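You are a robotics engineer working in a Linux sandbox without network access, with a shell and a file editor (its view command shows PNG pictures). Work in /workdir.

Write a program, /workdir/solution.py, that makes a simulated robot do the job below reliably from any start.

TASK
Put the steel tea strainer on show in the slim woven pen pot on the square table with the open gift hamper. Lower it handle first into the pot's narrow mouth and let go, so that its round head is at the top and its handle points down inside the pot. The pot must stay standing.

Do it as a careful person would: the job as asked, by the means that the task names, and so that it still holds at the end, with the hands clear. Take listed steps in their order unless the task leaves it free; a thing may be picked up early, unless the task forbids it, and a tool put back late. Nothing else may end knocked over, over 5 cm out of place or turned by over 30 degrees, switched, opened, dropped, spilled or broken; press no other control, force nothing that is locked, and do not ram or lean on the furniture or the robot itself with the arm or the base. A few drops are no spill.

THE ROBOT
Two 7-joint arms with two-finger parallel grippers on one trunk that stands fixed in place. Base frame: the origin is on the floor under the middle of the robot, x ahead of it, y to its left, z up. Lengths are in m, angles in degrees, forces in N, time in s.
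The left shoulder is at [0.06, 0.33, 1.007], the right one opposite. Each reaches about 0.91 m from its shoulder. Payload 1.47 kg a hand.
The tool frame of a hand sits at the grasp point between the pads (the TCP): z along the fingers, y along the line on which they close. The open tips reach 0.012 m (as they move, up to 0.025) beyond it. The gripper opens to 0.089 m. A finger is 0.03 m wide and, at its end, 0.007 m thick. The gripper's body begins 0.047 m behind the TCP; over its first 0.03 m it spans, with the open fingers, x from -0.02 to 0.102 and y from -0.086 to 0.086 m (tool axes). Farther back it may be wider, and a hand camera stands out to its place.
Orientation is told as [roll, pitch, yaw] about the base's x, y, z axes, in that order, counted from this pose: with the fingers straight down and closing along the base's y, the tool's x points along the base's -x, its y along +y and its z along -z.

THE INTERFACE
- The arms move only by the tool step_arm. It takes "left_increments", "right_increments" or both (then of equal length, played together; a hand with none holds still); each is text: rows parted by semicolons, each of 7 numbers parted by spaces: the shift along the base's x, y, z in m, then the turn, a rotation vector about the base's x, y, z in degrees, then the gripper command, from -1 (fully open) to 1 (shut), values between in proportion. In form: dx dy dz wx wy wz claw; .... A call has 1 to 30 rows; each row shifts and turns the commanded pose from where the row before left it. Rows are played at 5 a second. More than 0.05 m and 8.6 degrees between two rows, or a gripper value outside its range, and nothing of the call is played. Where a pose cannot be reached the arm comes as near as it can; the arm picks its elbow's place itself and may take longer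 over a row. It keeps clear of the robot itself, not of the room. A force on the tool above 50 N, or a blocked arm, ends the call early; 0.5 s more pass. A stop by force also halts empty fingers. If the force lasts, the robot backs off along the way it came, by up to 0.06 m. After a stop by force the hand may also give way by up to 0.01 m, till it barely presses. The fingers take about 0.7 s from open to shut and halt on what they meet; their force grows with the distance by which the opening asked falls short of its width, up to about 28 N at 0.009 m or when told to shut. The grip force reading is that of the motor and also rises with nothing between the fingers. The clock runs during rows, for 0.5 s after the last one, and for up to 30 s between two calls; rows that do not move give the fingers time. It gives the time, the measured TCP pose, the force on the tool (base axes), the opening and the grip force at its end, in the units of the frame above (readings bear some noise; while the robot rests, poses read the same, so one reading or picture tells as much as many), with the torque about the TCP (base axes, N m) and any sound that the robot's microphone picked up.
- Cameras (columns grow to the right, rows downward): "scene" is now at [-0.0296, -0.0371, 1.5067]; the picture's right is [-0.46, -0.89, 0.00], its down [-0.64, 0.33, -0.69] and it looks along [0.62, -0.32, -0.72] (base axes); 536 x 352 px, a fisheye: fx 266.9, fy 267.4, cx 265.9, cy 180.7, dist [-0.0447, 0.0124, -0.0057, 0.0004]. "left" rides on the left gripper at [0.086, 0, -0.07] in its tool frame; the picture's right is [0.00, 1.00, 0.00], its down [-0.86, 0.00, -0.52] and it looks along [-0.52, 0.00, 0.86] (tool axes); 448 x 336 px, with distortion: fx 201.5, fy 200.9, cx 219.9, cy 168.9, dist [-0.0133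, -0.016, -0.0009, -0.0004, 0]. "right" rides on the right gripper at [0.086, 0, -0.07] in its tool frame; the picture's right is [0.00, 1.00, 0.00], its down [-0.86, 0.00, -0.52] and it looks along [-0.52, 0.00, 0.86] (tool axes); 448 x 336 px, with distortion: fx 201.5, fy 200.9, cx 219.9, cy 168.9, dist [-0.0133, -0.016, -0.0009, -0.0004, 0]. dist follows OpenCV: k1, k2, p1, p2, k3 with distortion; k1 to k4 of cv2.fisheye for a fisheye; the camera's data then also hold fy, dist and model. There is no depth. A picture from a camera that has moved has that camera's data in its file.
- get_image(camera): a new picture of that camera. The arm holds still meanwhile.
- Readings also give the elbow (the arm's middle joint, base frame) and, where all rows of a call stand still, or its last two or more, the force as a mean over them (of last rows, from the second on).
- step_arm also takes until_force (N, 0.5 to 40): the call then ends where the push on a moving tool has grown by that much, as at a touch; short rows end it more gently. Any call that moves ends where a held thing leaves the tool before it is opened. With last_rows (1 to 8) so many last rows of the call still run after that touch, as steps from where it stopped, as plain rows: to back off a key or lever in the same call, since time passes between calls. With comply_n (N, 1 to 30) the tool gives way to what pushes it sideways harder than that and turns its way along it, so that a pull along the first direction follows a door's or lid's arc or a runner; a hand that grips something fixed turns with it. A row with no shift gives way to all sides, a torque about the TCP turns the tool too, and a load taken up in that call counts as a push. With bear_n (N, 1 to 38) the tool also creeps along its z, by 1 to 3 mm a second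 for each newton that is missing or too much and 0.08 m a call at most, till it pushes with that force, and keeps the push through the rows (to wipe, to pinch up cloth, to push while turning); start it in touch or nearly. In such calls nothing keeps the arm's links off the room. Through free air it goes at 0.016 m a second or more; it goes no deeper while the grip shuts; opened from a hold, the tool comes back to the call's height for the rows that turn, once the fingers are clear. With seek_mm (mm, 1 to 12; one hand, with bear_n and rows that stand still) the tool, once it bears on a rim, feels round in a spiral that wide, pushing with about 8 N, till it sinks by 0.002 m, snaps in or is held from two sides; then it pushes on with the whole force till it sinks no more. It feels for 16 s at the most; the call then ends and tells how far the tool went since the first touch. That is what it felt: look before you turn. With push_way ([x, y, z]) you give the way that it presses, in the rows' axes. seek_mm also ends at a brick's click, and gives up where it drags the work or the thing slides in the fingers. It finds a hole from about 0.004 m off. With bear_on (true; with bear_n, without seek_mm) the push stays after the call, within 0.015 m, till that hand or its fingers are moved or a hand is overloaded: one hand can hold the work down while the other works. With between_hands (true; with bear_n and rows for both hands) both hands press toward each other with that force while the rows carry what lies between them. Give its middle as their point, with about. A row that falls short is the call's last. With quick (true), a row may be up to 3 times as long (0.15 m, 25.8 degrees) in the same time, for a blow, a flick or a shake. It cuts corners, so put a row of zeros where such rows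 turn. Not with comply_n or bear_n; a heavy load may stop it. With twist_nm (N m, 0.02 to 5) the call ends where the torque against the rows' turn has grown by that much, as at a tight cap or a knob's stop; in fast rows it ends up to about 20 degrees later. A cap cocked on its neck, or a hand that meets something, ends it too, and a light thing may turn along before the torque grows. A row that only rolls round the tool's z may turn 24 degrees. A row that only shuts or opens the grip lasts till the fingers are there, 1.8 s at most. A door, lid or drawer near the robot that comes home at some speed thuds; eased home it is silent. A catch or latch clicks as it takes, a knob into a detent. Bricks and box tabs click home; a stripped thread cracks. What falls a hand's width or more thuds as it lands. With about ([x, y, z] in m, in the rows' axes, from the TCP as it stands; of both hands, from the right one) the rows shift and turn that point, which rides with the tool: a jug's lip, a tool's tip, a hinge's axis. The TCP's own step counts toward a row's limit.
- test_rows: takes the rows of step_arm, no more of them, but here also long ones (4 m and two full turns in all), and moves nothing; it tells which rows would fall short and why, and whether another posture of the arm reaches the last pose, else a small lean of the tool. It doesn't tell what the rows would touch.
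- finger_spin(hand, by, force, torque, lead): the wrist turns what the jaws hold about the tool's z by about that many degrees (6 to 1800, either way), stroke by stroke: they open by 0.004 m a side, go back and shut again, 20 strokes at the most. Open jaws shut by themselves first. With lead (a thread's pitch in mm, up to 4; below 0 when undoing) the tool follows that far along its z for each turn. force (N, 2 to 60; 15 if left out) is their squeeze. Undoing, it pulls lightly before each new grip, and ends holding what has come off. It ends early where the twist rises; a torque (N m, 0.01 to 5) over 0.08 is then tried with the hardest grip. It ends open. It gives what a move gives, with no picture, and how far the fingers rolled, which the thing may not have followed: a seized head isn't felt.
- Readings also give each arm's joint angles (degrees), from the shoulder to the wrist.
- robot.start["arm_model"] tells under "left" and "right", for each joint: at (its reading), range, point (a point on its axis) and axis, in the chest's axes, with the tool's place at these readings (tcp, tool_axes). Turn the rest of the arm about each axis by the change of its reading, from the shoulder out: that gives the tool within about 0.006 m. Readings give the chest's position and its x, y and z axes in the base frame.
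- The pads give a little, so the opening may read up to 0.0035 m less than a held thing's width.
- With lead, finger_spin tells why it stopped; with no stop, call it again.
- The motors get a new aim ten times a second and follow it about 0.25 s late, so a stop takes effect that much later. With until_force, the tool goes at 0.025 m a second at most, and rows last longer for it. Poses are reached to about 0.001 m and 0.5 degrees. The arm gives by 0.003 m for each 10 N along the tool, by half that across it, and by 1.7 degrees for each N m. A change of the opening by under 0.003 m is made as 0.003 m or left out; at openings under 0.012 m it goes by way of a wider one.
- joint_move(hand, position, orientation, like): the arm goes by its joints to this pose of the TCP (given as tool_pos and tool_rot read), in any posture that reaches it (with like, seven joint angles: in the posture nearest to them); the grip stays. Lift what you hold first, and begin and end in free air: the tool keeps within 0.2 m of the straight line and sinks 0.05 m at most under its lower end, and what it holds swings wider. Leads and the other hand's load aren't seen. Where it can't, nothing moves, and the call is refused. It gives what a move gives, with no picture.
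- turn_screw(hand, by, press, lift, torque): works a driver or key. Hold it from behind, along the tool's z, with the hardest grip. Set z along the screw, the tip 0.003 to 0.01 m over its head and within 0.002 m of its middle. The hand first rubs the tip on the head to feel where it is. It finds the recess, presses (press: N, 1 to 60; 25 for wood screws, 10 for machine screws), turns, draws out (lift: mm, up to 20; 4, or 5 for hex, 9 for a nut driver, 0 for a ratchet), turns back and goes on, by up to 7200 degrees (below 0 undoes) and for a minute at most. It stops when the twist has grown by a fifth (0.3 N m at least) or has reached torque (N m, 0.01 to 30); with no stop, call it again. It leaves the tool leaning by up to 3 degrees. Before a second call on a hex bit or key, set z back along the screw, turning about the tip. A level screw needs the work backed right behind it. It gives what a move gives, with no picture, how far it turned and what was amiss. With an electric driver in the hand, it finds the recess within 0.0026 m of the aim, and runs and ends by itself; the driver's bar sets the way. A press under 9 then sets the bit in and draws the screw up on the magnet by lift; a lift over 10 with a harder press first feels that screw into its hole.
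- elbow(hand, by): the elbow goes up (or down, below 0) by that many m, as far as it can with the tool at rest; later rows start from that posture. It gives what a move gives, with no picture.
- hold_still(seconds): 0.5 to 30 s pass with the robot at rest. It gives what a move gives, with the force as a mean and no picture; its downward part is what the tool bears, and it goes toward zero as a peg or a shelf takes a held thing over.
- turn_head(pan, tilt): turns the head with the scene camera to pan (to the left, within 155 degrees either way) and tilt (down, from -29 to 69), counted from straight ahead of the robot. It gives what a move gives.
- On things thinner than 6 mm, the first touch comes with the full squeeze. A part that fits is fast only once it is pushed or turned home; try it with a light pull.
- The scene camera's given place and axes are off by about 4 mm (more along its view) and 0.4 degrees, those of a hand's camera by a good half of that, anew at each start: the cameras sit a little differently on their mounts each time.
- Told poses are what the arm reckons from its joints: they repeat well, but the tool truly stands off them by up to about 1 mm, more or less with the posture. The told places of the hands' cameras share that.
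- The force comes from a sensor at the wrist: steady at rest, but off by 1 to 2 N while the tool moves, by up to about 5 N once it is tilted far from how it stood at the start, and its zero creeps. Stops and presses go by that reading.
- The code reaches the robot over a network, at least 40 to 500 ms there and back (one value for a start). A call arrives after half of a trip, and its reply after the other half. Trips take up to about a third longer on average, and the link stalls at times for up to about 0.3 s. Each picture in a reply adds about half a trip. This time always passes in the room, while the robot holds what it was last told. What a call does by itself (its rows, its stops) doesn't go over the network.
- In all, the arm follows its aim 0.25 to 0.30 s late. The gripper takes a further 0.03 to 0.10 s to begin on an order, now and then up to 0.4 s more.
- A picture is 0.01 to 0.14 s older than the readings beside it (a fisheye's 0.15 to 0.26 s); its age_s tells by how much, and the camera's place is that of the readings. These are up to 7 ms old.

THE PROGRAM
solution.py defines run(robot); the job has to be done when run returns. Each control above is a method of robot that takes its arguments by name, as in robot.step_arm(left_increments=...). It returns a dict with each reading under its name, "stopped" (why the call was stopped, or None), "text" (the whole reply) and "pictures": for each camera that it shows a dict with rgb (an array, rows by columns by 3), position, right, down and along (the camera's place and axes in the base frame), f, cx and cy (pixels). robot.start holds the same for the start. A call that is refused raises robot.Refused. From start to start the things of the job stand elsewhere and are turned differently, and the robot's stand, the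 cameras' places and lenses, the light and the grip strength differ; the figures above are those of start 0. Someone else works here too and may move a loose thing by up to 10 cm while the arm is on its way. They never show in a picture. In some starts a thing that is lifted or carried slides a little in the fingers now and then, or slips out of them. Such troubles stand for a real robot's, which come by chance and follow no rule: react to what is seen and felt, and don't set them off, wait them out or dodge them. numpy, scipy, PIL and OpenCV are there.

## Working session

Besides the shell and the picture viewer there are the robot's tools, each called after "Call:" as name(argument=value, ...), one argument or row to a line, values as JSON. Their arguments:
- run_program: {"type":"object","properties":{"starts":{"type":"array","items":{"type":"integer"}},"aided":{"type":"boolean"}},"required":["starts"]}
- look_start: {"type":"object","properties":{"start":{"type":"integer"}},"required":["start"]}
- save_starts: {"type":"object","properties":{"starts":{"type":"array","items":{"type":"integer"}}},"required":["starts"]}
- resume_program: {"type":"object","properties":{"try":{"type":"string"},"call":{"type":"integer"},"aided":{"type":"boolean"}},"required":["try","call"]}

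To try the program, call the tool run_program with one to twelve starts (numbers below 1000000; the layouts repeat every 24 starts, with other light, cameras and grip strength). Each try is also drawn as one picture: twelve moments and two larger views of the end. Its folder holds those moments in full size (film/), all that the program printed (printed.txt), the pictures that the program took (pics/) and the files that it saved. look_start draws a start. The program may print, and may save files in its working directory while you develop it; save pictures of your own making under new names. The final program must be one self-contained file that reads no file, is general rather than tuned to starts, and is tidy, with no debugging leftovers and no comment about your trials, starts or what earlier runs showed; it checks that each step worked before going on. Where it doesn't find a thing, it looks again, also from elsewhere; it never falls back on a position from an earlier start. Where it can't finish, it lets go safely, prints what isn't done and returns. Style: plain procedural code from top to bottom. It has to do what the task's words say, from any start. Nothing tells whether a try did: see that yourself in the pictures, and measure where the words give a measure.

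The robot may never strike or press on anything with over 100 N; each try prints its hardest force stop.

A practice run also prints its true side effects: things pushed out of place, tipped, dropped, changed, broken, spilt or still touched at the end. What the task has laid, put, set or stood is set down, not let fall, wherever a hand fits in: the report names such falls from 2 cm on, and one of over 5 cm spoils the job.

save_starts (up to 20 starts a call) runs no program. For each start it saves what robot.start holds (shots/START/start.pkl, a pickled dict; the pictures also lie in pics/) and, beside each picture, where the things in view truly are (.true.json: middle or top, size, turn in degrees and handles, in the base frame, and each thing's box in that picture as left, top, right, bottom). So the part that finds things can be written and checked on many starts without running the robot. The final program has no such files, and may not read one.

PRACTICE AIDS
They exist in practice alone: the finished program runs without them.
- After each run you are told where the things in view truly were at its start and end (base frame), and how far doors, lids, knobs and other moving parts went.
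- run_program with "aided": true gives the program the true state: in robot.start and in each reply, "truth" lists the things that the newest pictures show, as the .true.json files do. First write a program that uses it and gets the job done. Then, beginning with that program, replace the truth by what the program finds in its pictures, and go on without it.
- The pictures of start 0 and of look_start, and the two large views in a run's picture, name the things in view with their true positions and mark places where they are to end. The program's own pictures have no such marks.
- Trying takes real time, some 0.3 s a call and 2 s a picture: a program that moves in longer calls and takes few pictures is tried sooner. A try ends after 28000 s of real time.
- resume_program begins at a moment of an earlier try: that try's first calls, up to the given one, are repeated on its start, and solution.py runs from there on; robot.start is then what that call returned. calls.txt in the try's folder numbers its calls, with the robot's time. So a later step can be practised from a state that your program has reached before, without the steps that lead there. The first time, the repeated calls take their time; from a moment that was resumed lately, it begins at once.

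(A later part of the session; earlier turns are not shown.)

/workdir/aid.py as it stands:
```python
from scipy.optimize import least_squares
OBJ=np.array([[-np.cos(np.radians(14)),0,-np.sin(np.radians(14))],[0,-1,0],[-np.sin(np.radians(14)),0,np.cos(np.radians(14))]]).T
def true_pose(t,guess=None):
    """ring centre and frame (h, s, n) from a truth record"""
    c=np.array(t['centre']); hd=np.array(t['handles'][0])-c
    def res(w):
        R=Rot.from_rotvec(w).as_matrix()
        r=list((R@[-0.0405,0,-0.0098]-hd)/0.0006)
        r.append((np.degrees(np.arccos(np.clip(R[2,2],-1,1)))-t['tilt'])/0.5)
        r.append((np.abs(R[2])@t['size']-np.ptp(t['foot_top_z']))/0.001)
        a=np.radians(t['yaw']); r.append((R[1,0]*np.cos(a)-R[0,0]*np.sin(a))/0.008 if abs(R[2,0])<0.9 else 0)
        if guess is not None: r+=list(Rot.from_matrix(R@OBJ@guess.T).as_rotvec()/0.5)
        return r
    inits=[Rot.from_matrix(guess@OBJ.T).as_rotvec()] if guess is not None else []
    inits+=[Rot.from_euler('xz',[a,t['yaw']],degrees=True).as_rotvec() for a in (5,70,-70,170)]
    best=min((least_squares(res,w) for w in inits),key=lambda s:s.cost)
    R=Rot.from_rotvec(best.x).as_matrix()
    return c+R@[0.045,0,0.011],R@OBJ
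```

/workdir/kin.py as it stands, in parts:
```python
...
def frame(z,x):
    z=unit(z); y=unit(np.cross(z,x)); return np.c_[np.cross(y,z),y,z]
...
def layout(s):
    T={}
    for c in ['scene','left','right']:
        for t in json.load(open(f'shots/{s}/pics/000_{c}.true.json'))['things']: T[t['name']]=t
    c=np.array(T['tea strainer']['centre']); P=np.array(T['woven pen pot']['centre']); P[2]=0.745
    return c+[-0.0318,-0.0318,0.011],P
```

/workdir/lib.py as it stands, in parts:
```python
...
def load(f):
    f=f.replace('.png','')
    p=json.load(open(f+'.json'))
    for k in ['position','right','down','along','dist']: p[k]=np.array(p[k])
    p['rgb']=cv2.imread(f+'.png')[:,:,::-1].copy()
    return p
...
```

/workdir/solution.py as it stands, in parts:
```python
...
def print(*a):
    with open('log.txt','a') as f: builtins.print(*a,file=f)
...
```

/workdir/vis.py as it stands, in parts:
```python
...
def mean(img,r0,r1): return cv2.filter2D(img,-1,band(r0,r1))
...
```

View /workdir/pics/m.png

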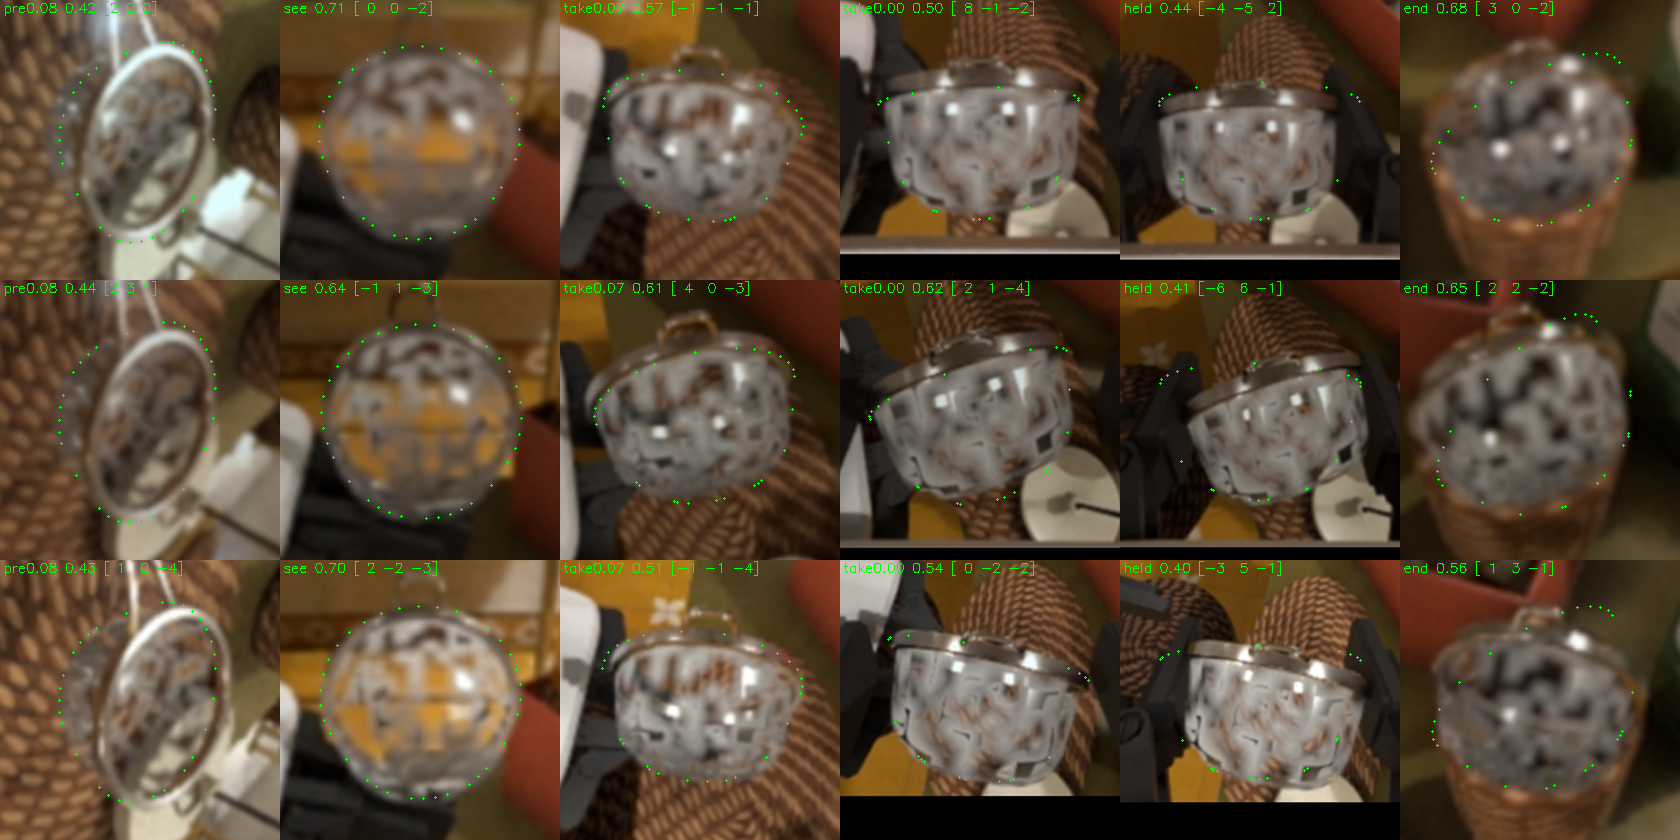

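```bash
cd /workdir && cat > main.py <<'E'
"""Stand the tea strainer, handle first, in the woven pen pot.

The left hand picks the strainer up by its handle and holds it upright. The right hand takes it
over by the ring, which leaves the whole handle free, and lowers it into the pot while the left
hand's camera watches from the side.

Poses are 4 x 4 matrices in the base frame, lengths in m, angles in degrees. The strainer's frame
sits in the middle of its ring, with x along the handle and z out of the bowl's open side.
"""
import cv2
import numpy as np
from scipy.spatial.transform import Rotation

UP = np.array([0.0, 0.0, 1.0])
FINGERS_DOWN = np.diag([-1.0, 1.0, -1.0])
OPEN = 0.089
CLEAR_HEIGHT = 1.0

RING_RADIUS = 0.035
HANDLE_END = 0.139
HANDLE_GRIP = 0.06
RESTING_SLOPE = 14
POT_DEPTH = 0.122

CIRCLE = np.array([[np.cos(a), np.sin(a), 0] for a in np.radians(range(0, 360, 10))])
HEAD = np.vstack([CIRCLE * radius - UP * depth for radius, depth in
                  [(RING_RADIUS, 0), (0.031, 0.012), (0.026, 0.024), (0.016, 0.032), (0.004, 0.035)]])
WIRES = np.array([[x, y, 0] for x in np.arange(0.05, 0.155, 0.003) for y in (-0.0075, 0.0075)])
CELL = 0.003

now = {}
jaws = {'left': OPEN, 'right': OPEN}


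class Setback(Exception):
    """A step did not work out; the job is taken up again from what the hands then hold."""


# ---------------------------------------------------------------- poses

def pose(position, axes=np.eye(3)):
    result = np.eye(4)
    result[:3, :3], result[:3, 3] = axes, position
    return result


def heading(azimuth, dip=0):
    azimuth, dip = np.radians([azimuth, dip])
    return np.array([np.cos(azimuth) * np.cos(dip), np.sin(azimuth) * np.cos(dip), -np.sin(dip)])


def azimuth_of(vector):
    return np.degrees(np.arctan2(vector[1], vector[0]))


def facing(position, z, x=UP):
    """The pose whose z is given and whose x lies as near as it can to the given one."""
    y = np.cross(z, x)
    y = y / np.linalg.norm(y)
    return pose(position, np.column_stack([np.cross(y, z), y, z]))


def turned(axes, *angles):
    return pose([0, 0, 0], Rotation.from_euler(axes, np.squeeze(angles), degrees=True).as_matrix())


def backed(hand_pose, distance):
    return hand_pose @ pose([0, 0, -distance])


def raised(any_pose, height):
    return pose(UP * height) @ any_pose


def gap(start, goal):
    """The shift and the turn (a rotation vector) that lead from one pose to another."""
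    turn = Rotation.from_matrix(goal[:3, :3] @ start[:3, :3].T).as_rotvec(degrees=True)
    return goal[:3, 3] - start[:3, 3], turn


def near(one, other, distance, angle):
    shift, turn = gap(one, other)
    return np.linalg.norm(shift) < distance and np.linalg.norm(turn) < angle


def transform(poses, points):
    return points @ np.swapaxes(poses[..., :3, :3], -1, -2) + poses[..., None, :3, 3]


# ---------------------------------------------------------------- arms

def tool(hand):
    axes = Rotation.from_euler('xyz', now[hand + '_tool_rot'], degrees=True).as_matrix()
    return pose(now[hand + '_tool_pos'], axes @ FINGERS_DOWN)


def play(robot, hand, steps, **options):
    claw = 1 - 2 * jaws[hand] / OPEN
    rows = ';'.join(' '.join('%.5f' % value for value in [*step, claw]) for step in steps)
    now.update(robot.step_arm(**{hand + '_increments': rows}, **options))
    dev_move(hand)  # DEV


def move(robot, hand, goal, touch=None):
    """Go straight to the goal. With touch (N) a contact may end the move; tells if it arrived."""
    shift, turn = gap(tool(hand), goal)
    rows = int(min(29, 1 + max(np.linalg.norm(shift) / 0.025, np.linalg.norm(turn) / 6)))
    steps = [np.r_[shift, turn] / rows] * rows + [np.zeros(6)]
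    play(robot, hand, steps, **({'until_force': touch} if touch else {}))
    arrived = near(tool(hand), goal, 0.004, 3)
    if not arrived and not touch:
        raise Setback('the %s hand fell short (%s)' % (hand, now['stopped'] or 'out of reach'))
    return arrived


def set_jaws(robot, hand, width):
    jaws[hand] = width
    play(robot, hand, [np.zeros(6)] * 2)


def holds(hand):
    """Whether the left hand has the handle, or the right hand the ring."""
    least, most = (0.0015, 0.008) if hand == 'left' else (0.057, 0.073)
    return jaws[hand] == 0 and least < now[hand + '_opening'] < most


def check_hold(hand):
    if not holds(hand):
        raise Setback('the %s hand does not hold the strainer' % hand)


def arm_at(model, angles):
    """The tool's pose, and each joint's axis and place, at these joint angles."""
    link, axes, places = pose(now['chest position'], np.transpose(now['chest axes'])), [], []
    turns = np.array(model['axis']) * (angles - model['at'])[:, None]
    turns = Rotation.from_rotvec(turns, degrees=True).as_matrix()
    for axis, point, turn in zip(model['axis'], model['point'], turns):
        axes.append(link[:3, :3] @ axis)
        places.append(link[:3, :3] @ point + link[:3, 3])
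        link = link @ pose(point - turn @ point, turn)
    return link @ pose(model['tcp'], np.transpose(model['tool_axes'])), np.array(axes), np.array(places)


def rehearse(model, angles, route):
    """Follow a route on the arm's model: the last joint angles and the least room left to a joint."""
    low, high = np.transpose(model['range'])
    room = np.inf
    for goal in route:
        shift, turn = gap(arm_at(model, angles)[0], goal)
        steps = int(1 + max(np.linalg.norm(shift) / 0.02, np.linalg.norm(turn) / 5))
        for steps_left in [*range(steps, 0, -1), 1, 1]:
            here, axes, places = arm_at(model, angles)
            shift, turn = gap(here, goal)
            error = np.r_[shift, 0.3 * np.radians(turn)] / steps_left
            jacobian = np.vstack([np.cross(axes, here[:3, 3] - places).T, 0.3 * axes.T])
            damped = jacobian @ jacobian.T + 1e-4 * np.eye(6)
            angles = angles + np.degrees(jacobian.T @ np.linalg.solve(damped, error))
            elbow_out = abs(places[3, 1] - places[0, 1])
            room = min(room, *(angles - low), *(high - angles), 200 * (0.3 - elbow_out))
        if np.linalg.norm(error) > 0.002:
            room = -np.inf
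    return angles, room


def take_posture(robot, hand, route):
    """Go to the route's first pose in a posture from which the joints can follow all of it."""
    model, present = now['arm_model'][hand], np.array(now[hand + '_joint angles'])
    seeds = [np.array([-swing, 40.0, swing, 100, wrist, 30, -wrist])
             for swing in (-30, 0, 30, 60) for wrist in (-90, -45, 0, 45, 90)]
    choices = []
    for seed in [present] + seeds:
        angles = rehearse(model, seed, route[:1])[0]
        room = rehearse(model, angles, route)[1]
        choices.append((min(room, 25) - 0.05 * np.abs(angles - present).max(), room, angles))
    _, room, angles = max(choices, key=lambda choice: choice[0])
    dev_print('posture', hand, round(room), np.round(angles))  # DEV
    if room < 2:
        raise Setback('the %s arm cannot reach all that it has to' % hand)
    if np.abs(angles - present).max() > 2:
        rotation = Rotation.from_matrix(route[0][:3, :3] @ FINGERS_DOWN).as_euler('xyz', degrees=True)
        now.update(robot.joint_move(hand=hand, position=route[0][:3, 3].tolist(),
                                    orientation=rotation.tolist(), like=angles.tolist()))
        dev_move(hand)  # DEV


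def within_reach(hand, goal):
    """Whether the arm gets to this pose with some length to spare."""
    model = now['arm_model'][hand]
    return rehearse(model, np.array([0.0, 40, 0, 100, 0, 30, 0]), [backed(goal, -0.03)])[1] > -np.inf


# ---------------------------------------------------------------- pictures

def look(robot, hand):
    """A picture from a hand's camera, as log brightness, log green/red and log blue/red."""
    picture = robot.get_image(camera=hand)['pictures'][hand]
    lens = np.array([[picture['f'], 0, picture['cx']], [0, picture['fy'], picture['cy']], [0, 0, 1]])
    rgb = cv2.undistort(np.float32(picture['rgb']), lens, np.array(picture['dist'], float))
    red, green, blue = cv2.split(np.log(cv2.GaussianBlur(rgb, (0, 0), 0.6) + 8))
    colour = np.dstack([(red + green + blue) / 3, green - red, blue - red])
    return {'eye': np.array(picture['position']), 'focal': picture['f'], 'colour': colour,
            'matrix': lens @ np.array([picture['right'], picture['down'], picture['along']]),
            'pale': blue - red, 'steel': colour @ np.float32([-0.5, 2, 0.6])}


def carried(view, hand_pose):
    """The view in the frame of a hand that stood at this pose."""
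    eye = transform(np.linalg.inv(hand_pose), view['eye'][None])[0]
    return {**view, 'eye': eye, 'matrix': view['matrix'] @ hand_pose[:3, :3]}


def changes(view, background):
    """The view with what differs from a picture taken from the same place marked as steel."""
    difference = view['colour'] - background['colour']
    difference -= cv2.blur(difference, (15, 15))
    return {**view, 'steel': 0.5 * np.linalg.norm(difference, axis=2)}


def pixels(view, points):
    scaled = np.float32((points - view['eye']) @ view['matrix'].T)
    return scaled[..., :2] / np.maximum(scaled[..., 2:], 1e-3)


def read(image, places):
    return cv2.remap(image, places, None, cv2.INTER_LINEAR, borderValue=(np.nan,) * 4)


def ramp(value, zero, one):
    return np.clip((value - zero) / (one - zero), 0, 1)


def around(image, inner, outer):
    """For each cell of a top view, the mean over a ring round it."""
    reach = int(outer / CELL) + 1
    radius = np.hypot(*np.mgrid[-reach:reach + 1, -reach:reach + 1]) * CELL
    kernel = np.float32((radius >= inner) & (radius <= outer))
    return cv2.filter2D(image, -1, kernel / kernel.sum())


def like_bowl(light, green, blue):
    """A grey disc, neither black nor white, on a warm ground."""
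    grey = ramp(blue, -0.7, -0.35) * ramp(green, 0.1, 0) * ramp(light, 3.3, 3.8) * ramp(light, 5.1, 4.85)
    return around(grey, 0, 0.031) * ramp(around(ramp(blue, -0.4, -0.6), 0.038, 0.048), 0.3, 0.9)


def like_mouth(light, green, blue):
    """A narrow, lit ring of wicker round a darker hollow of wicker."""
    wicker = ramp(np.abs(green - 0.47 * blue), 0.15, 0.07) * ramp(np.abs(blue + 0.83), 0.4, 0.25)
    lit = wicker * ramp(light, 3.6, 4.2)
    hollow = ramp(around(light, 0.031, 0.037) - around(light, 0, 0.025), 0, 0.8)
    hollow *= ramp(around(wicker, 0, 0.025), 0.2, 0.7)
    return around(lit, 0.031, 0.037) * hollow * (1 - 0.5 * around(lit, 0.042, 0.05))


def search(views, likeness, middle, span, layer=0.008):
    """The point within span of the middle that all views show most like the thing, and how like."""
    xs, ys, zs = (np.arange(centre - half, centre + half, step)
                  for centre, half, step in zip(middle, span, (CELL, CELL, layer)))
    best = (-1, None)
    for z in zs:
        plane = np.stack(np.broadcast_arrays(xs[:, None], ys, z), -1)
        total = count = 0
        for view in views:
            top_view = read(view['colour'], pixels(view, plane))
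            inside = cv2.erode(np.uint8(np.isfinite(top_view[..., 0])), np.ones((21, 21)))
            total = total + inside * likeness(*cv2.split(np.nan_to_num(top_view)))
            count = count + inside
        score = total / np.maximum(count, 0.7 * len(views))
        if score.max() > best[0]:
            best = (score.max(), plane.reshape(-1, 3)[score.argmax()])
    return best


def head_match(view, poses):
    """How much greyer the picture is just inside the head's outline than outside, for each pose."""
    outward = np.float32(CIRCLE[:, :2])
    points = pixels(view, transform(poses, HEAD))
    corners = np.take_along_axis(points, (points @ outward.T).argmax(1)[..., None], 1)
    sides = np.roll(corners, -1, 1) - corners
    normals = (outward + np.roll(outward, -1, 0)) / 2
    step = np.float32(max(1.5, 0.0015 * view['focal'] / np.linalg.norm(poses[0, :3, 3] - view['eye'])))
    contrast = 0
    for share in (0.17, 0.5, 0.83):
        edge = corners + share * sides + normals
        drop = read(view['pale'], edge - step * normals) - read(view['pale'], edge + step * normals)
        contrast = contrast + np.nan_to_num(np.tanh(drop / 0.3)) / 3
    lengths = np.linalg.norm(sides, axis=2) + 1e-6
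    return (contrast * lengths).sum(1) / lengths.sum(1)


def handle_match(view, poses):
    """How well thin lines of steel run along the handle's wires and stop at its end, for each pose."""
    points = transform(poses, WIRES)
    rays = points - view['eye']
    across = np.cross(rays, poses[:, None, :3, 0])
    width = np.maximum(0.003, 2.2 * np.linalg.norm(rays, axis=2, keepdims=True) / view['focal'])
    across *= width / np.linalg.norm(across, axis=2, keepdims=True)
    on, left, right = (read(view['steel'], pixels(view, points + side * across)) for side in (0, -1, 1))
    ridge = np.nan_to_num(np.tanh((on - (left + right) / 2) / 0.05))
    on_handle = WIRES[:, 0] < HANDLE_END
    return (ridge[:, on_handle].sum(1) - ridge[:, ~on_handle].clip(0).sum(1)) / on_handle.sum()


def fit(heads, handles, start, spread, pivot=np.eye(4), rounds=8):
    """The strainer's pose that best matches these views of its head and of its handle.

    Poses are tried round the start; spread gives their shifts and turns in the pivot's frame.
    """
    random, spread = np.random.default_rng(0), np.array(spread)
    best, width = np.zeros(6), np.ones(6)
    for _ in range(rounds):
        tries = np.vstack([best, best + width * random.standard_normal((299, 6))])
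        moves = np.tile(np.eye(4), (len(tries), 1, 1))
        moves[:, :3, 3] = (tries * spread)[:, :3]
        moves[:, :3, :3] = Rotation.from_rotvec((tries * spread)[:, 3:], degrees=True).as_matrix()
        poses = start @ pivot @ moves @ np.linalg.inv(pivot)
        matches = [head_match(view, poses) for view in heads] + [handle_match(view, poses) for view in handles]
        scores = np.mean(matches, axis=0) - 0.004 * (tries ** 2).sum(1)
        order = np.argsort(-scores)[:20]
        best, width = tries[order[0]], 0.3 * width + 0.7 * tries[order].std(0)
    return poses[order[0]]


def match(heads, handles, strainer):
    """The mean match of the head and that of the handle at one pose."""
    return [np.mean([measure(view, strainer[None])[0] for view in views] or [0])
            for measure, views in ((head_match, heads), (handle_match, handles))]


def unmoved(view, before, mouth):
    """Whether two pictures from one place show the weave of the pot's wall in the same spot."""
    toward = azimuth_of(view['eye'] - mouth)
    wall = np.array([[mouth + 0.036 * heading(toward + side) - UP * depth for side in range(-60, 61, 4)]
                     for depth in np.arange(0.01, 0.1, 0.002)])
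    weaves = [np.nan_to_num(read(each['colour'], pixels(view, wall))[..., 0]) for each in (view, before)]
    one, other = ((weave - cv2.blur(weave, (7, 7))).ravel() for weave in weaves)
    dev_print('  weave %.2f' % np.corrcoef(one, other)[0, 1])  # DEV
    return np.corrcoef(one, other)[0, 1] > 0.5


# ---------------------------------------------------------------- the steps

def lookout(hand, forward=0.0, outward=0.0):
    """A pose high over the space in front of the robot, with the camera looking down on it."""
    side = 1 if hand == 'left' else -1
    return facing([0.62 + forward, side * (0.2 + outward), CLEAR_HEIGHT], heading(-20 * side, 50))


def survey(robot):
    """Find the lying strainer and the pot's mouth, from more places if the first ones don't do."""
    for hand in jaws:
        take_posture(robot, hand, [lookout(hand)])
    level = turned('y', -RESTING_SLOPE)
    for places in ([(0, 0), (0, 0.07), (0.07, 0.03)], [(0.1, -0.05), (0.1, 0.1), (0.03, -0.05)],
                   [(-0.05, 0.15), (0.05, 0.2), (-0.05, 0.05)]):
        views = []
        for place in places:
            for hand in jaws:
                move(robot, hand, lookout(hand, *place))
                views.append(look(robot, hand))
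        mouth_match, mouth = search(views, like_mouth, [0.72, 0, 0.76], [0.35, 0.5, 0.1])
        bowl_match, bowl = search(views, like_bowl, [0.72, 0, mouth[2] - 0.09], [0.35, 0.5, 0.025])
        guesses = [fit(views, views, pose(bowl) @ turned('ZY', yaw, RESTING_SLOPE),
                       [0.003, 0.003, 0.004, 0, 0, 8], level, rounds=5) for yaw in range(0, 360, 20)]
        strainer = max(guesses, key=lambda guess: sum(match(views, views, guess)))
        dev_pot('survey %.2f' % mouth_match, mouth)  # DEV
        dev_fit('survey %.2f' % bowl_match, strainer, match(views, views, strainer))  # DEV
        if mouth_match > 0.35 and bowl_match > 0.5 and match(views, views, strainer)[1] > 0.1:
            return strainer, mouth
    raise Setback('the strainer or the pot is not to be seen')


def pick_route(strainer):
    """The left hand's way to the handle: two places to look from, then in low from the side."""
    yaw = azimuth_of(strainer[:3, 0])
    spot, inward = (strainer @ [HANDLE_GRIP, 0, 0, 1])[:3], heading(yaw - 90)
    grasp = facing(spot - 0.006 * inward + 0.0185 * UP, heading(yaw - 90, 40), heading(yaw))
    steep = facing(spot, heading(yaw - 90, 55), heading(yaw))
    beside = pose(-0.03 * inward) @ grasp
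    return [backed(steep, 0.15), backed(grasp, 0.07), beside, grasp]


def handle_hold():
    """How the strainer lies in the left hand once the pads have turned its handle flat."""
    return facing([0, 0, 0.014], np.array([0, 1, 0]), [0.94, 0, 0.34]) @ pose([-HANDLE_GRIP, 0, 0])


def ring_grasp(strainer, dip=33):
    """The right hand's pose across the ring, from behind the bowl and with the handle hanging free."""
    along, out = strainer[:3, 0], strainer[:3, 2]
    fingers = along * np.sin(np.radians(dip)) + out * np.cos(np.radians(dip))
    return backed(facing(strainer[:3, 3], fingers, -along), 0.006)


def upright(position, azimuth):
    return facing(position, heading(azimuth), -UP)


def meeting_place(strainer):
    """Where the strainer changes hands: upright over its own place, as far as the right arm reaches."""
    meeting = upright(strainer[:3, 3] + 0.2 * UP, 45)
    for _ in range(15):
        if within_reach('right', ring_grasp(meeting)):
            break
        meeting = backed(meeting, 0.01)
    return meeting


def watch_pose(mouth):
    """Where the left hand's camera sees the pot's mouth and the space above it."""
    return facing(mouth - 0.18 * heading(-45) + 0.145 * UP, heading(-45, 20), heading(45))


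def pot_side(mouth):
    """The azimuth from which the right hand comes to the pot."""
    shoulder = arm_at(now['arm_model']['right'], np.zeros(7))[2][0]
    return azimuth_of(mouth - shoulder)


def waiting_place(mouth):
    """Where the strainer hangs short of the pot, so that both cameras see the mouth."""
    side = pot_side(mouth)
    return upright(mouth - 0.12 * heading(side) + (HANDLE_END + 0.075) * UP, side + 15)


def prepare(robot, strainer, mouth, meeting):
    """Give both arms a posture from which they can go through the whole job."""
    route, offer = pick_route(strainer), meeting @ np.linalg.inv(handle_hold())
    route += [raised(route[-1], 0.06), offer, backed(offer, 0.08), raised(backed(offer, 0.08), 0.08)]
    take_posture(robot, 'left', [lookout('left')] + route + [watch_pose(mouth)])
    over = upright(mouth, pot_side(mouth))
    stations = [meeting, raised(meeting, 0.1), waiting_place(mouth), raised(over, 0.17), raised(over, 0.02)]
    route = [backed(ring_grasp(meeting, 15), 0.09)] + [ring_grasp(station) for station in stations]
    take_posture(robot, 'right', [lookout('right')] + route)


def pick_up(robot, strainer):
    """Take the handle with the left hand, making sure at each stop that it still lies there."""
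    level, close_views = turned('y', -RESTING_SLOPE), []
    for stop in range(3):
        jaws['left'] = OPEN if stop < 2 else 0.036
        move(robot, 'left', pick_route(strainer)[stop])
        close, far = look(robot, 'left'), look(robot, 'right')
        fresh = fit([far], [close], strainer, [0.004, 0.004, 0.002, 0, 0, 2], level)
        head, handle = match([far], [close], fresh)
        dev_fit('stop %d' % stop, fresh, (head, handle))  # DEV
        if head < 0.3 or handle < 0.15 or not near(fresh, strainer, 0.012, 8):
            raise Setback('the strainer is not where it was')
        close_views.append(close)
        strainer = fit(close_views[:2] + [far], close_views, fresh, [0.003, 0.003, 0.003, 0, 0, 2], level)
        dev_fit('  all', strainer, match(close_views[:2], close_views, strainer))  # DEV
    move(robot, 'left', pick_route(strainer)[2], touch=4)
    move(robot, 'left', pick_route(strainer)[3], touch=4)
    set_jaws(robot, 'left', 0)
    check_hold('left')
    move(robot, 'left', raised(tool('left'), 0.06))
    check_hold('left')


def hand_over(robot, meeting):
    """Hold the strainer upright with the left hand and take it by the ring with the right."""
    move(robot, 'left', meeting @ np.linalg.inv(handle_hold()))
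    check_hold('left')
    strainer, views = tool('left') @ handle_hold(), []
    for dip, distance in ((15, 0.09), (33, 0.06), (33, 0)):
        if not move(robot, 'right', backed(ring_grasp(strainer, dip), distance), touch=None if distance else 5):
            raise Setback('the right hand met something on its way to the ring')
        check_hold('left')
        views.append(look(robot, 'right'))
        strainer = fit(views, [], strainer, [0.006, 0.002, 0.002, 0, 0, 6], pose([HANDLE_GRIP, 0, 0]))
        dev_fit('offer', strainer, [match([v], [], strainer)[0] for v in views])  # DEV
        if match(views[-1:], [], strainer)[0] < 0.2:
            raise Setback('the strainer is not to be seen in the left hand')
    move(robot, 'right', ring_grasp(strainer), touch=5)
    set_jaws(robot, 'right', 0)
    check_hold('right')
    set_jaws(robot, 'left', 0.04)
    check_hold('right')
    move(robot, 'left', backed(tool('left'), 0.08))
    move(robot, 'right', raised(tool('right'), 0.1))


def measure_hold(robot, hold, side_views):
    """How the strainer sits in the right hand, from its own camera and the left one's side views."""
    check_hold('right')
    own = [carried(look(robot, 'right'), tool('right'))]
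    hold = fit(own, side_views, hold, [0.005, 0.001, 0.005, 4, 6, 4], rounds=10)
    dev_fit('hold', tool('right') @ hold, match(own, [], hold)[:1] + [match([], [v], hold)[1] for v in side_views])  # DEV
    if match([], side_views[-1:], hold)[1] < 0.25:
        raise Setback('the handle is not to be seen below the right hand')
    return hold


def lower_into_pot(robot, mouth):
    """Bring the handle over the mouth, lower it to the pot's floor and let go. Gives the mouth."""
    hold = np.linalg.inv(ring_grasp(np.eye(4)))
    move(robot, 'right', waiting_place(mouth) @ np.linalg.inv(hold))
    check_hold('right')
    move(robot, 'left', raised(tool('left'), max(0, mouth[2] + 0.16 - tool('left')[2, 3])))
    move(robot, 'left', watch_pose(mouth))
    first, first_pose = look(robot, 'left'), tool('right')
    mouth_match, mouth = search([first, look(robot, 'right')], like_mouth, mouth, [0.17, 0.17, 0.012], 0.003)
    dev_pot('close %.2f' % mouth_match, mouth)  # DEV
    if mouth_match < 0.25:
        raise Setback('the pot is not to be seen')
    over = upright(mouth, pot_side(mouth))
    for tip_height in (0.05, 0.025, 0.012, -0.03):
        goal = raised(over, HANDLE_END + tip_height) @ np.linalg.inv(hold)
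        if not move(robot, 'right', goal, touch=3 if tip_height < 0.02 else None):
            raise Setback('the handle met something at the mouth')
        view = look(robot, 'left')
        if not unmoved(view, first, mouth):
            raise Setback('the pot is not where it was')
        side_views = [carried(changes(first, view), first_pose), carried(changes(view, first), tool('right'))]
        hold = measure_hold(robot, hold, side_views)
    goal = raised(over, HANDLE_END - POT_DEPTH + 0.004) @ np.linalg.inv(hold)
    move(robot, 'right', goal, touch=3)
    if not near(tool('right'), goal, 0.014, 5):
        raise Setback('the handle does not go down into the pot')
    dev_fit('down', tool('right') @ hold, [], robot)  # DEV
    set_jaws(robot, 'right', 0.085)
    move(robot, 'right', raised(backed(tool('right'), 0.1), 0.02))
    return mouth


def stands_in_pot(robot, mouth):
    """Whether both cameras show the strainer's head on top of the standing pot."""
    views = [look(robot, hand) for hand in jaws]
    standing = upright(mouth + (HANDLE_END - POT_DEPTH) * UP, pot_side(mouth))
    strainer = fit(views, [], standing, [0.004, 0.008, 0.008, 20, 8, 8], pose([HANDLE_END, 0, 0]), rounds=10)
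    dev_fit('end', strainer, [match([v], [], strainer)[0] for v in views])  # DEV
    return match(views, [], strainer)[0] > 0.25


def withdraw(robot):
    """Bring both hands up and clear, an empty one backing out first."""
    for hand in sorted(jaws, key=holds):
        if not holds(hand):
            set_jaws(robot, hand, max(jaws[hand], 0.036 if hand == 'left' else 0.085))
            if tool(hand)[2, 3] < CLEAR_HEIGHT - 0.05:
                move(robot, hand, backed(tool(hand), 0.07), touch=15)
        move(robot, hand, raised(tool(hand), max(0, CLEAR_HEIGHT - 0.04 - tool(hand)[2, 3])), touch=15)


def run(robot):
    now.update(robot.start)
    robot = dev_start(robot)  # DEV
    for _ in range(6):
        try:
            if not holds('left') and not holds('right'):
                strainer, mouth = survey(robot)
                meeting = meeting_place(strainer)
                prepare(robot, strainer, mouth, meeting)
                pick_up(robot, strainer)
            if not holds('right'):
                hand_over(robot, meeting)
            mouth = lower_into_pot(robot, mouth)
            if not stands_in_pot(robot, mouth):
                raise Setback('the strainer is not to be seen in the pot')
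            withdraw(robot)
            print('The strainer stands in the pen pot.')
            return
        except Setback as setback:
            print('Setback:', setback)
            dev_print('SETBACK', setback)  # DEV
            withdraw(robot)
    print('Not done: the strainer is not in the pen pot.')
E
cat > dev.py <<'E'


# ---- dev
import pickle, builtins, types
from scipy.optimize import least_squares
Rot=Rotation
DEV={'log':[],'T':{}}
def dev_print(*a):
    with open('log.txt','a') as f: builtins.print(*a,file=f)
def dev_move(hand):
    dev_print(' ',hand[0],now['time_s'],now[hand+'_tool_pos'],np.round(now[hand+'_joint angles']).astype(int).tolist(),now[hand+'_opening'],now[hand+'_force'],(now['stopped'] or '')[:90])
    DEV['T'].update({t['name']:t for t in now.get('truth',[])})
def dev_start(robot):
    def get_image(camera):
        x=robot.get_image(camera=camera); DEV['T'].update({t['name']:t for t in x.get('truth',[])})
        DEV['log'].append(dict(tag='',cam=camera,pic=x['pictures'][camera],truth=x.get('truth',[]),left=tool('left'),right=tool('right'),lo=now['left_opening'],ro=now['right_opening'],t=now['time_s']))
        pickle.dump(DEV['log'],open('log.pkl','wb'))
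        return x
    return types.SimpleNamespace(get_image=get_image,step_arm=robot.step_arm,joint_move=robot.joint_move,Refused=robot.Refused,start=robot.start,test_rows=robot.test_rows)
def dev_tag(tag,**kw):
    for e in DEV['log']:
        if not e['tag']: e['tag']=tag; e.update(kw)
    pickle.dump(DEV['log'],open('log.pkl','wb'))
def dev_pot(tag,m):
    dev_tag('pot '+tag,mouth=m); t=DEV['T'].get('woven pen pot')
    dev_print('POT',tag,np.round(m,3),'err',np.round((m-[*t['centre'][:2],0.745])*1000,1) if t else '')
def dev_fit(tag,T,sc,robot=None):
    dev_tag(tag,fit=T); t=DEV['T'].get('tea strainer'); e=''
    if t:
        H,F=true_pose(t,T[:3,:3]); e='err ring %s tip %s'%tuple(np.round(F.T@x*1000).astype(int) for x in (T[:3,3]-H,T[:3,3]+.139*T[:3,0]-H-.139*F[:,0]))
        if robot: e+=' foot %s'%t['foot_top_z']
    dev_print('FIT',tag,np.round(T[:3,3],3),np.round(T[:3,0],2),' '.join('%.2f'%s for s in sc),e)
E
sed -n '/^OBJ=/,$p' aid.py >> dev.py; cat main.py dev.py > solution.py; python -c "
import solution as s,pickle,time,numpy as np
from kin import layout
s.now.update(pickle.load(open('shots/0/start.pkl','rb')))
for k in (0,8,9,11,21):
    H,P=layout(k); t=time.time(); print(H,s.meeting_place(s.pose(H))[:3,3],time.time()-t)
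"
```

```text
[0.6432 0.1412 0.661 ] [0.6432 0.1412 0.861 ] 0.007376194000244141
[ 0.7712 -0.0568  0.661 ] [ 0.7712 -0.0568  0.861 ] 0.004510164260864258
[0.8052 0.1692 0.661 ] [0.7839868 0.1479868 0.861    ] 0.025806188583374023
[ 0.7902 -0.0048  0.661 ] [ 0.7902 -0.0048  0.861 ] 0.0050733089447021484
[0.5732 0.2822 0.661 ] [0.5732 0.2822 0.861 ] 0.008248090744018555
```

Call:
run_program(
  starts=[5,10,9],
  aided=true,
)

```text
start 5: the program ran to its end; ended at 131 s after 69 calls; force stops 0; side effects: none; picture: runs/010_start5/film.png
truly, at the start (base frame, m): tea strainer middle [0.723, 0.055, 0.65], turned -135.0 degrees; woven pen pot middle [0.769, -0.14, 0.683], turned -135.0 degrees; agarbatti stick middle [0.664, -0.068, 0.712], turned -135.0 degrees
truly, at the end (base frame, m): tea strainer middle [0.773, -0.14, 0.72], turned -133.0 degrees; woven pen pot middle [0.769, -0.14, 0.682], turned -136.0 degrees; agarbatti stick middle [0.664, -0.08, 0.712], turned -139.0 degrees; incense box middle [0.822, -0.221, 0.737], turned -143.0 degrees; incense holder middle [0.657, -0.086, 0.641], turned -139.0 degrees; oval woven mat middle [0.72, 0.003, 0.623], turned -139.0 degrees; snack jar middle [0.885, -0.094, 0.726], turned -146.0 degrees; snack jar middle [0.901, 0.033, 0.718], turned -162.0 degrees; snack jar middle [0.916, 0.11, 0.717], turned -170.0 degrees; spice jar middle [0.941, -0.047, 0.725], turned -154.0 degrees; incense box middle [0.97, 0.008, 0.756], turned -115.0 degrees; snack jar middle [0.98, 0.075, 0.736], turned -178.0 degrees
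The strainer stands in the pen pot.

start 10: the program crashed; ended at 162 s after 91 calls; force stops 0; side effects: none; picture: runs/010_start10/film.png
truly, at the start (base frame, m): tea strainer middle [0.636, 0.07, 0.65], turned -135.0 degrees; woven pen pot middle [0.67, -0.129, 0.683], turned -54.0 degrees; agarbatti stick middle [0.576, -0.053, 0.712], turned -135.0 degrees; incense box middle [0.735, -0.206, 0.737], turned -143.0 degrees; snack jar middle [0.828, 0.125, 0.717], turned -170.0 degrees; snack jar middle [0.814, 0.048, 0.718], turned -162.0 degrees; oval woven mat middle [0.626, 0.035, 0.623], turned -135.0 degrees; incense box middle [0.882, 0.024, 0.756], turned -115.0 degrees; snack jar middle [0.892, 0.091, 0.736], turned -178.0 degrees; incense holder middle [0.57, -0.059, 0.641], turned -135.0 degrees; snack jar middle [0.797, -0.078, 0.726], turned -146.0 degrees; spice jar middle [0.853, -0.032, 0.725], turned -154.0 degrees; hamper insert middle [0.84, 0.012, 0.654], turned -102.0 degrees
truly, at the end (base frame, m): tea strainer middle [0.693, 0.051, 0.65], turned -127.0 degrees; woven pen pot middle [0.67, -0.129, 0.683], turned -54.0 degrees; incense box middle [0.735, -0.206, 0.737], turned -143.0 degrees; snack jar middle [0.814, 0.048, 0.718], turned -162.0 degrees; snack jar middle [0.828, 0.125, 0.717], turned -170.0 degrees; oval woven mat middle [0.626, 0.035, 0.623], turned -135.0 degrees; snack jar middle [0.797, -0.078, 0.726], turned -146.0 degrees; incense box middle [0.882, 0.024, 0.756], turned -115.0 degrees; snack jar middle [0.892, 0.091, 0.736], turned -178.0 degrees; spice jar middle [0.853, -0.032, 0.725], turned -154.0 degrees; incense holder middle [0.57, -0.059, 0.641], turned -135.0 degrees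; hamper insert middle [0.84, 0.012, 0.654], turned -102.0 degrees; hamper lid middle [0.955, -0.012, 0.763], turned -102.0 degrees; hamper box middle [0.866, 0.007, 0.672], turned -102.0 degrees
Setback: the strainer is not where it was
Setback: the left hand fell short (stopped in row 6 (left hand): the held thing left the tool; the commanded pose is now the measured one)
Setback: the strainer is not where it was
Traceback (most recent call last):
  File "solution.py", line 551, in run
    strainer, mouth = survey(robot)
                      ~~~~~~^^^^^^^
  File "solution.py", line 352, in survey
    take_posture(robot, hand, [lookout(hand)])
    ~~~~~~~~~~~~^^^^^^^^^^^^^^^^^^^^^^^^^^^^^^
  File "solution.py", line 181, in take_posture
    now.update(robot.joint_move(hand=hand, position=route[0][:3, 3].tolist(),
               ~~~~~~~~~~~~~~~~^^^^^^^^^^^^^^^^^^^^^^^^^^^^^^^^^^^^^^^^^^^^^^
Refused: it found no way there; nothing moved

start 9: the program ran to its end; ended at 160 s after 95 calls; force stops 0; side effects: none; picture: runs/010_start9/film.png
truly, at the start (base frame, m): tea strainer middle [0.837, 0.201, 0.65], turned -135.0 degrees; woven pen pot middle [0.867, -0.01, 0.683], turned -179.0 degrees; agarbatti stick middle [0.778, 0.078, 0.712], turned -135.0 degrees
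truly, at the end (base frame, m): tea strainer middle [0.866, -0.008, 0.721], turned -155.0 degrees; woven pen pot middle [0.867, -0.01, 0.682], turned -179.0 degrees; agarbatti stick middle [0.779, 0.077, 0.712], turned -135.0 degrees; incense box middle [0.936, -0.075, 0.737], turned -143.0 degrees; incense holder middle [0.771, 0.072, 0.641], turned -135.0 degrees; oval woven mat middle [0.827, 0.166, 0.623], turned -135.0 degrees; snack jar middle [0.999, 0.053, 0.726], turned -146.0 degrees; snack jar middle [1.015, 0.179, 0.718], turned -162.0 degrees; snack jar middle [1.029, 0.256, 0.717], turned -170.0 degrees; spice jar middle [1.055, 0.099, 0.725], turned -154.0 degrees; incense box middle [1.084, 0.154, 0.756], turned -115.0 degrees
Setback: the strainer is not where it was
The strainer stands in the pen pot.
```

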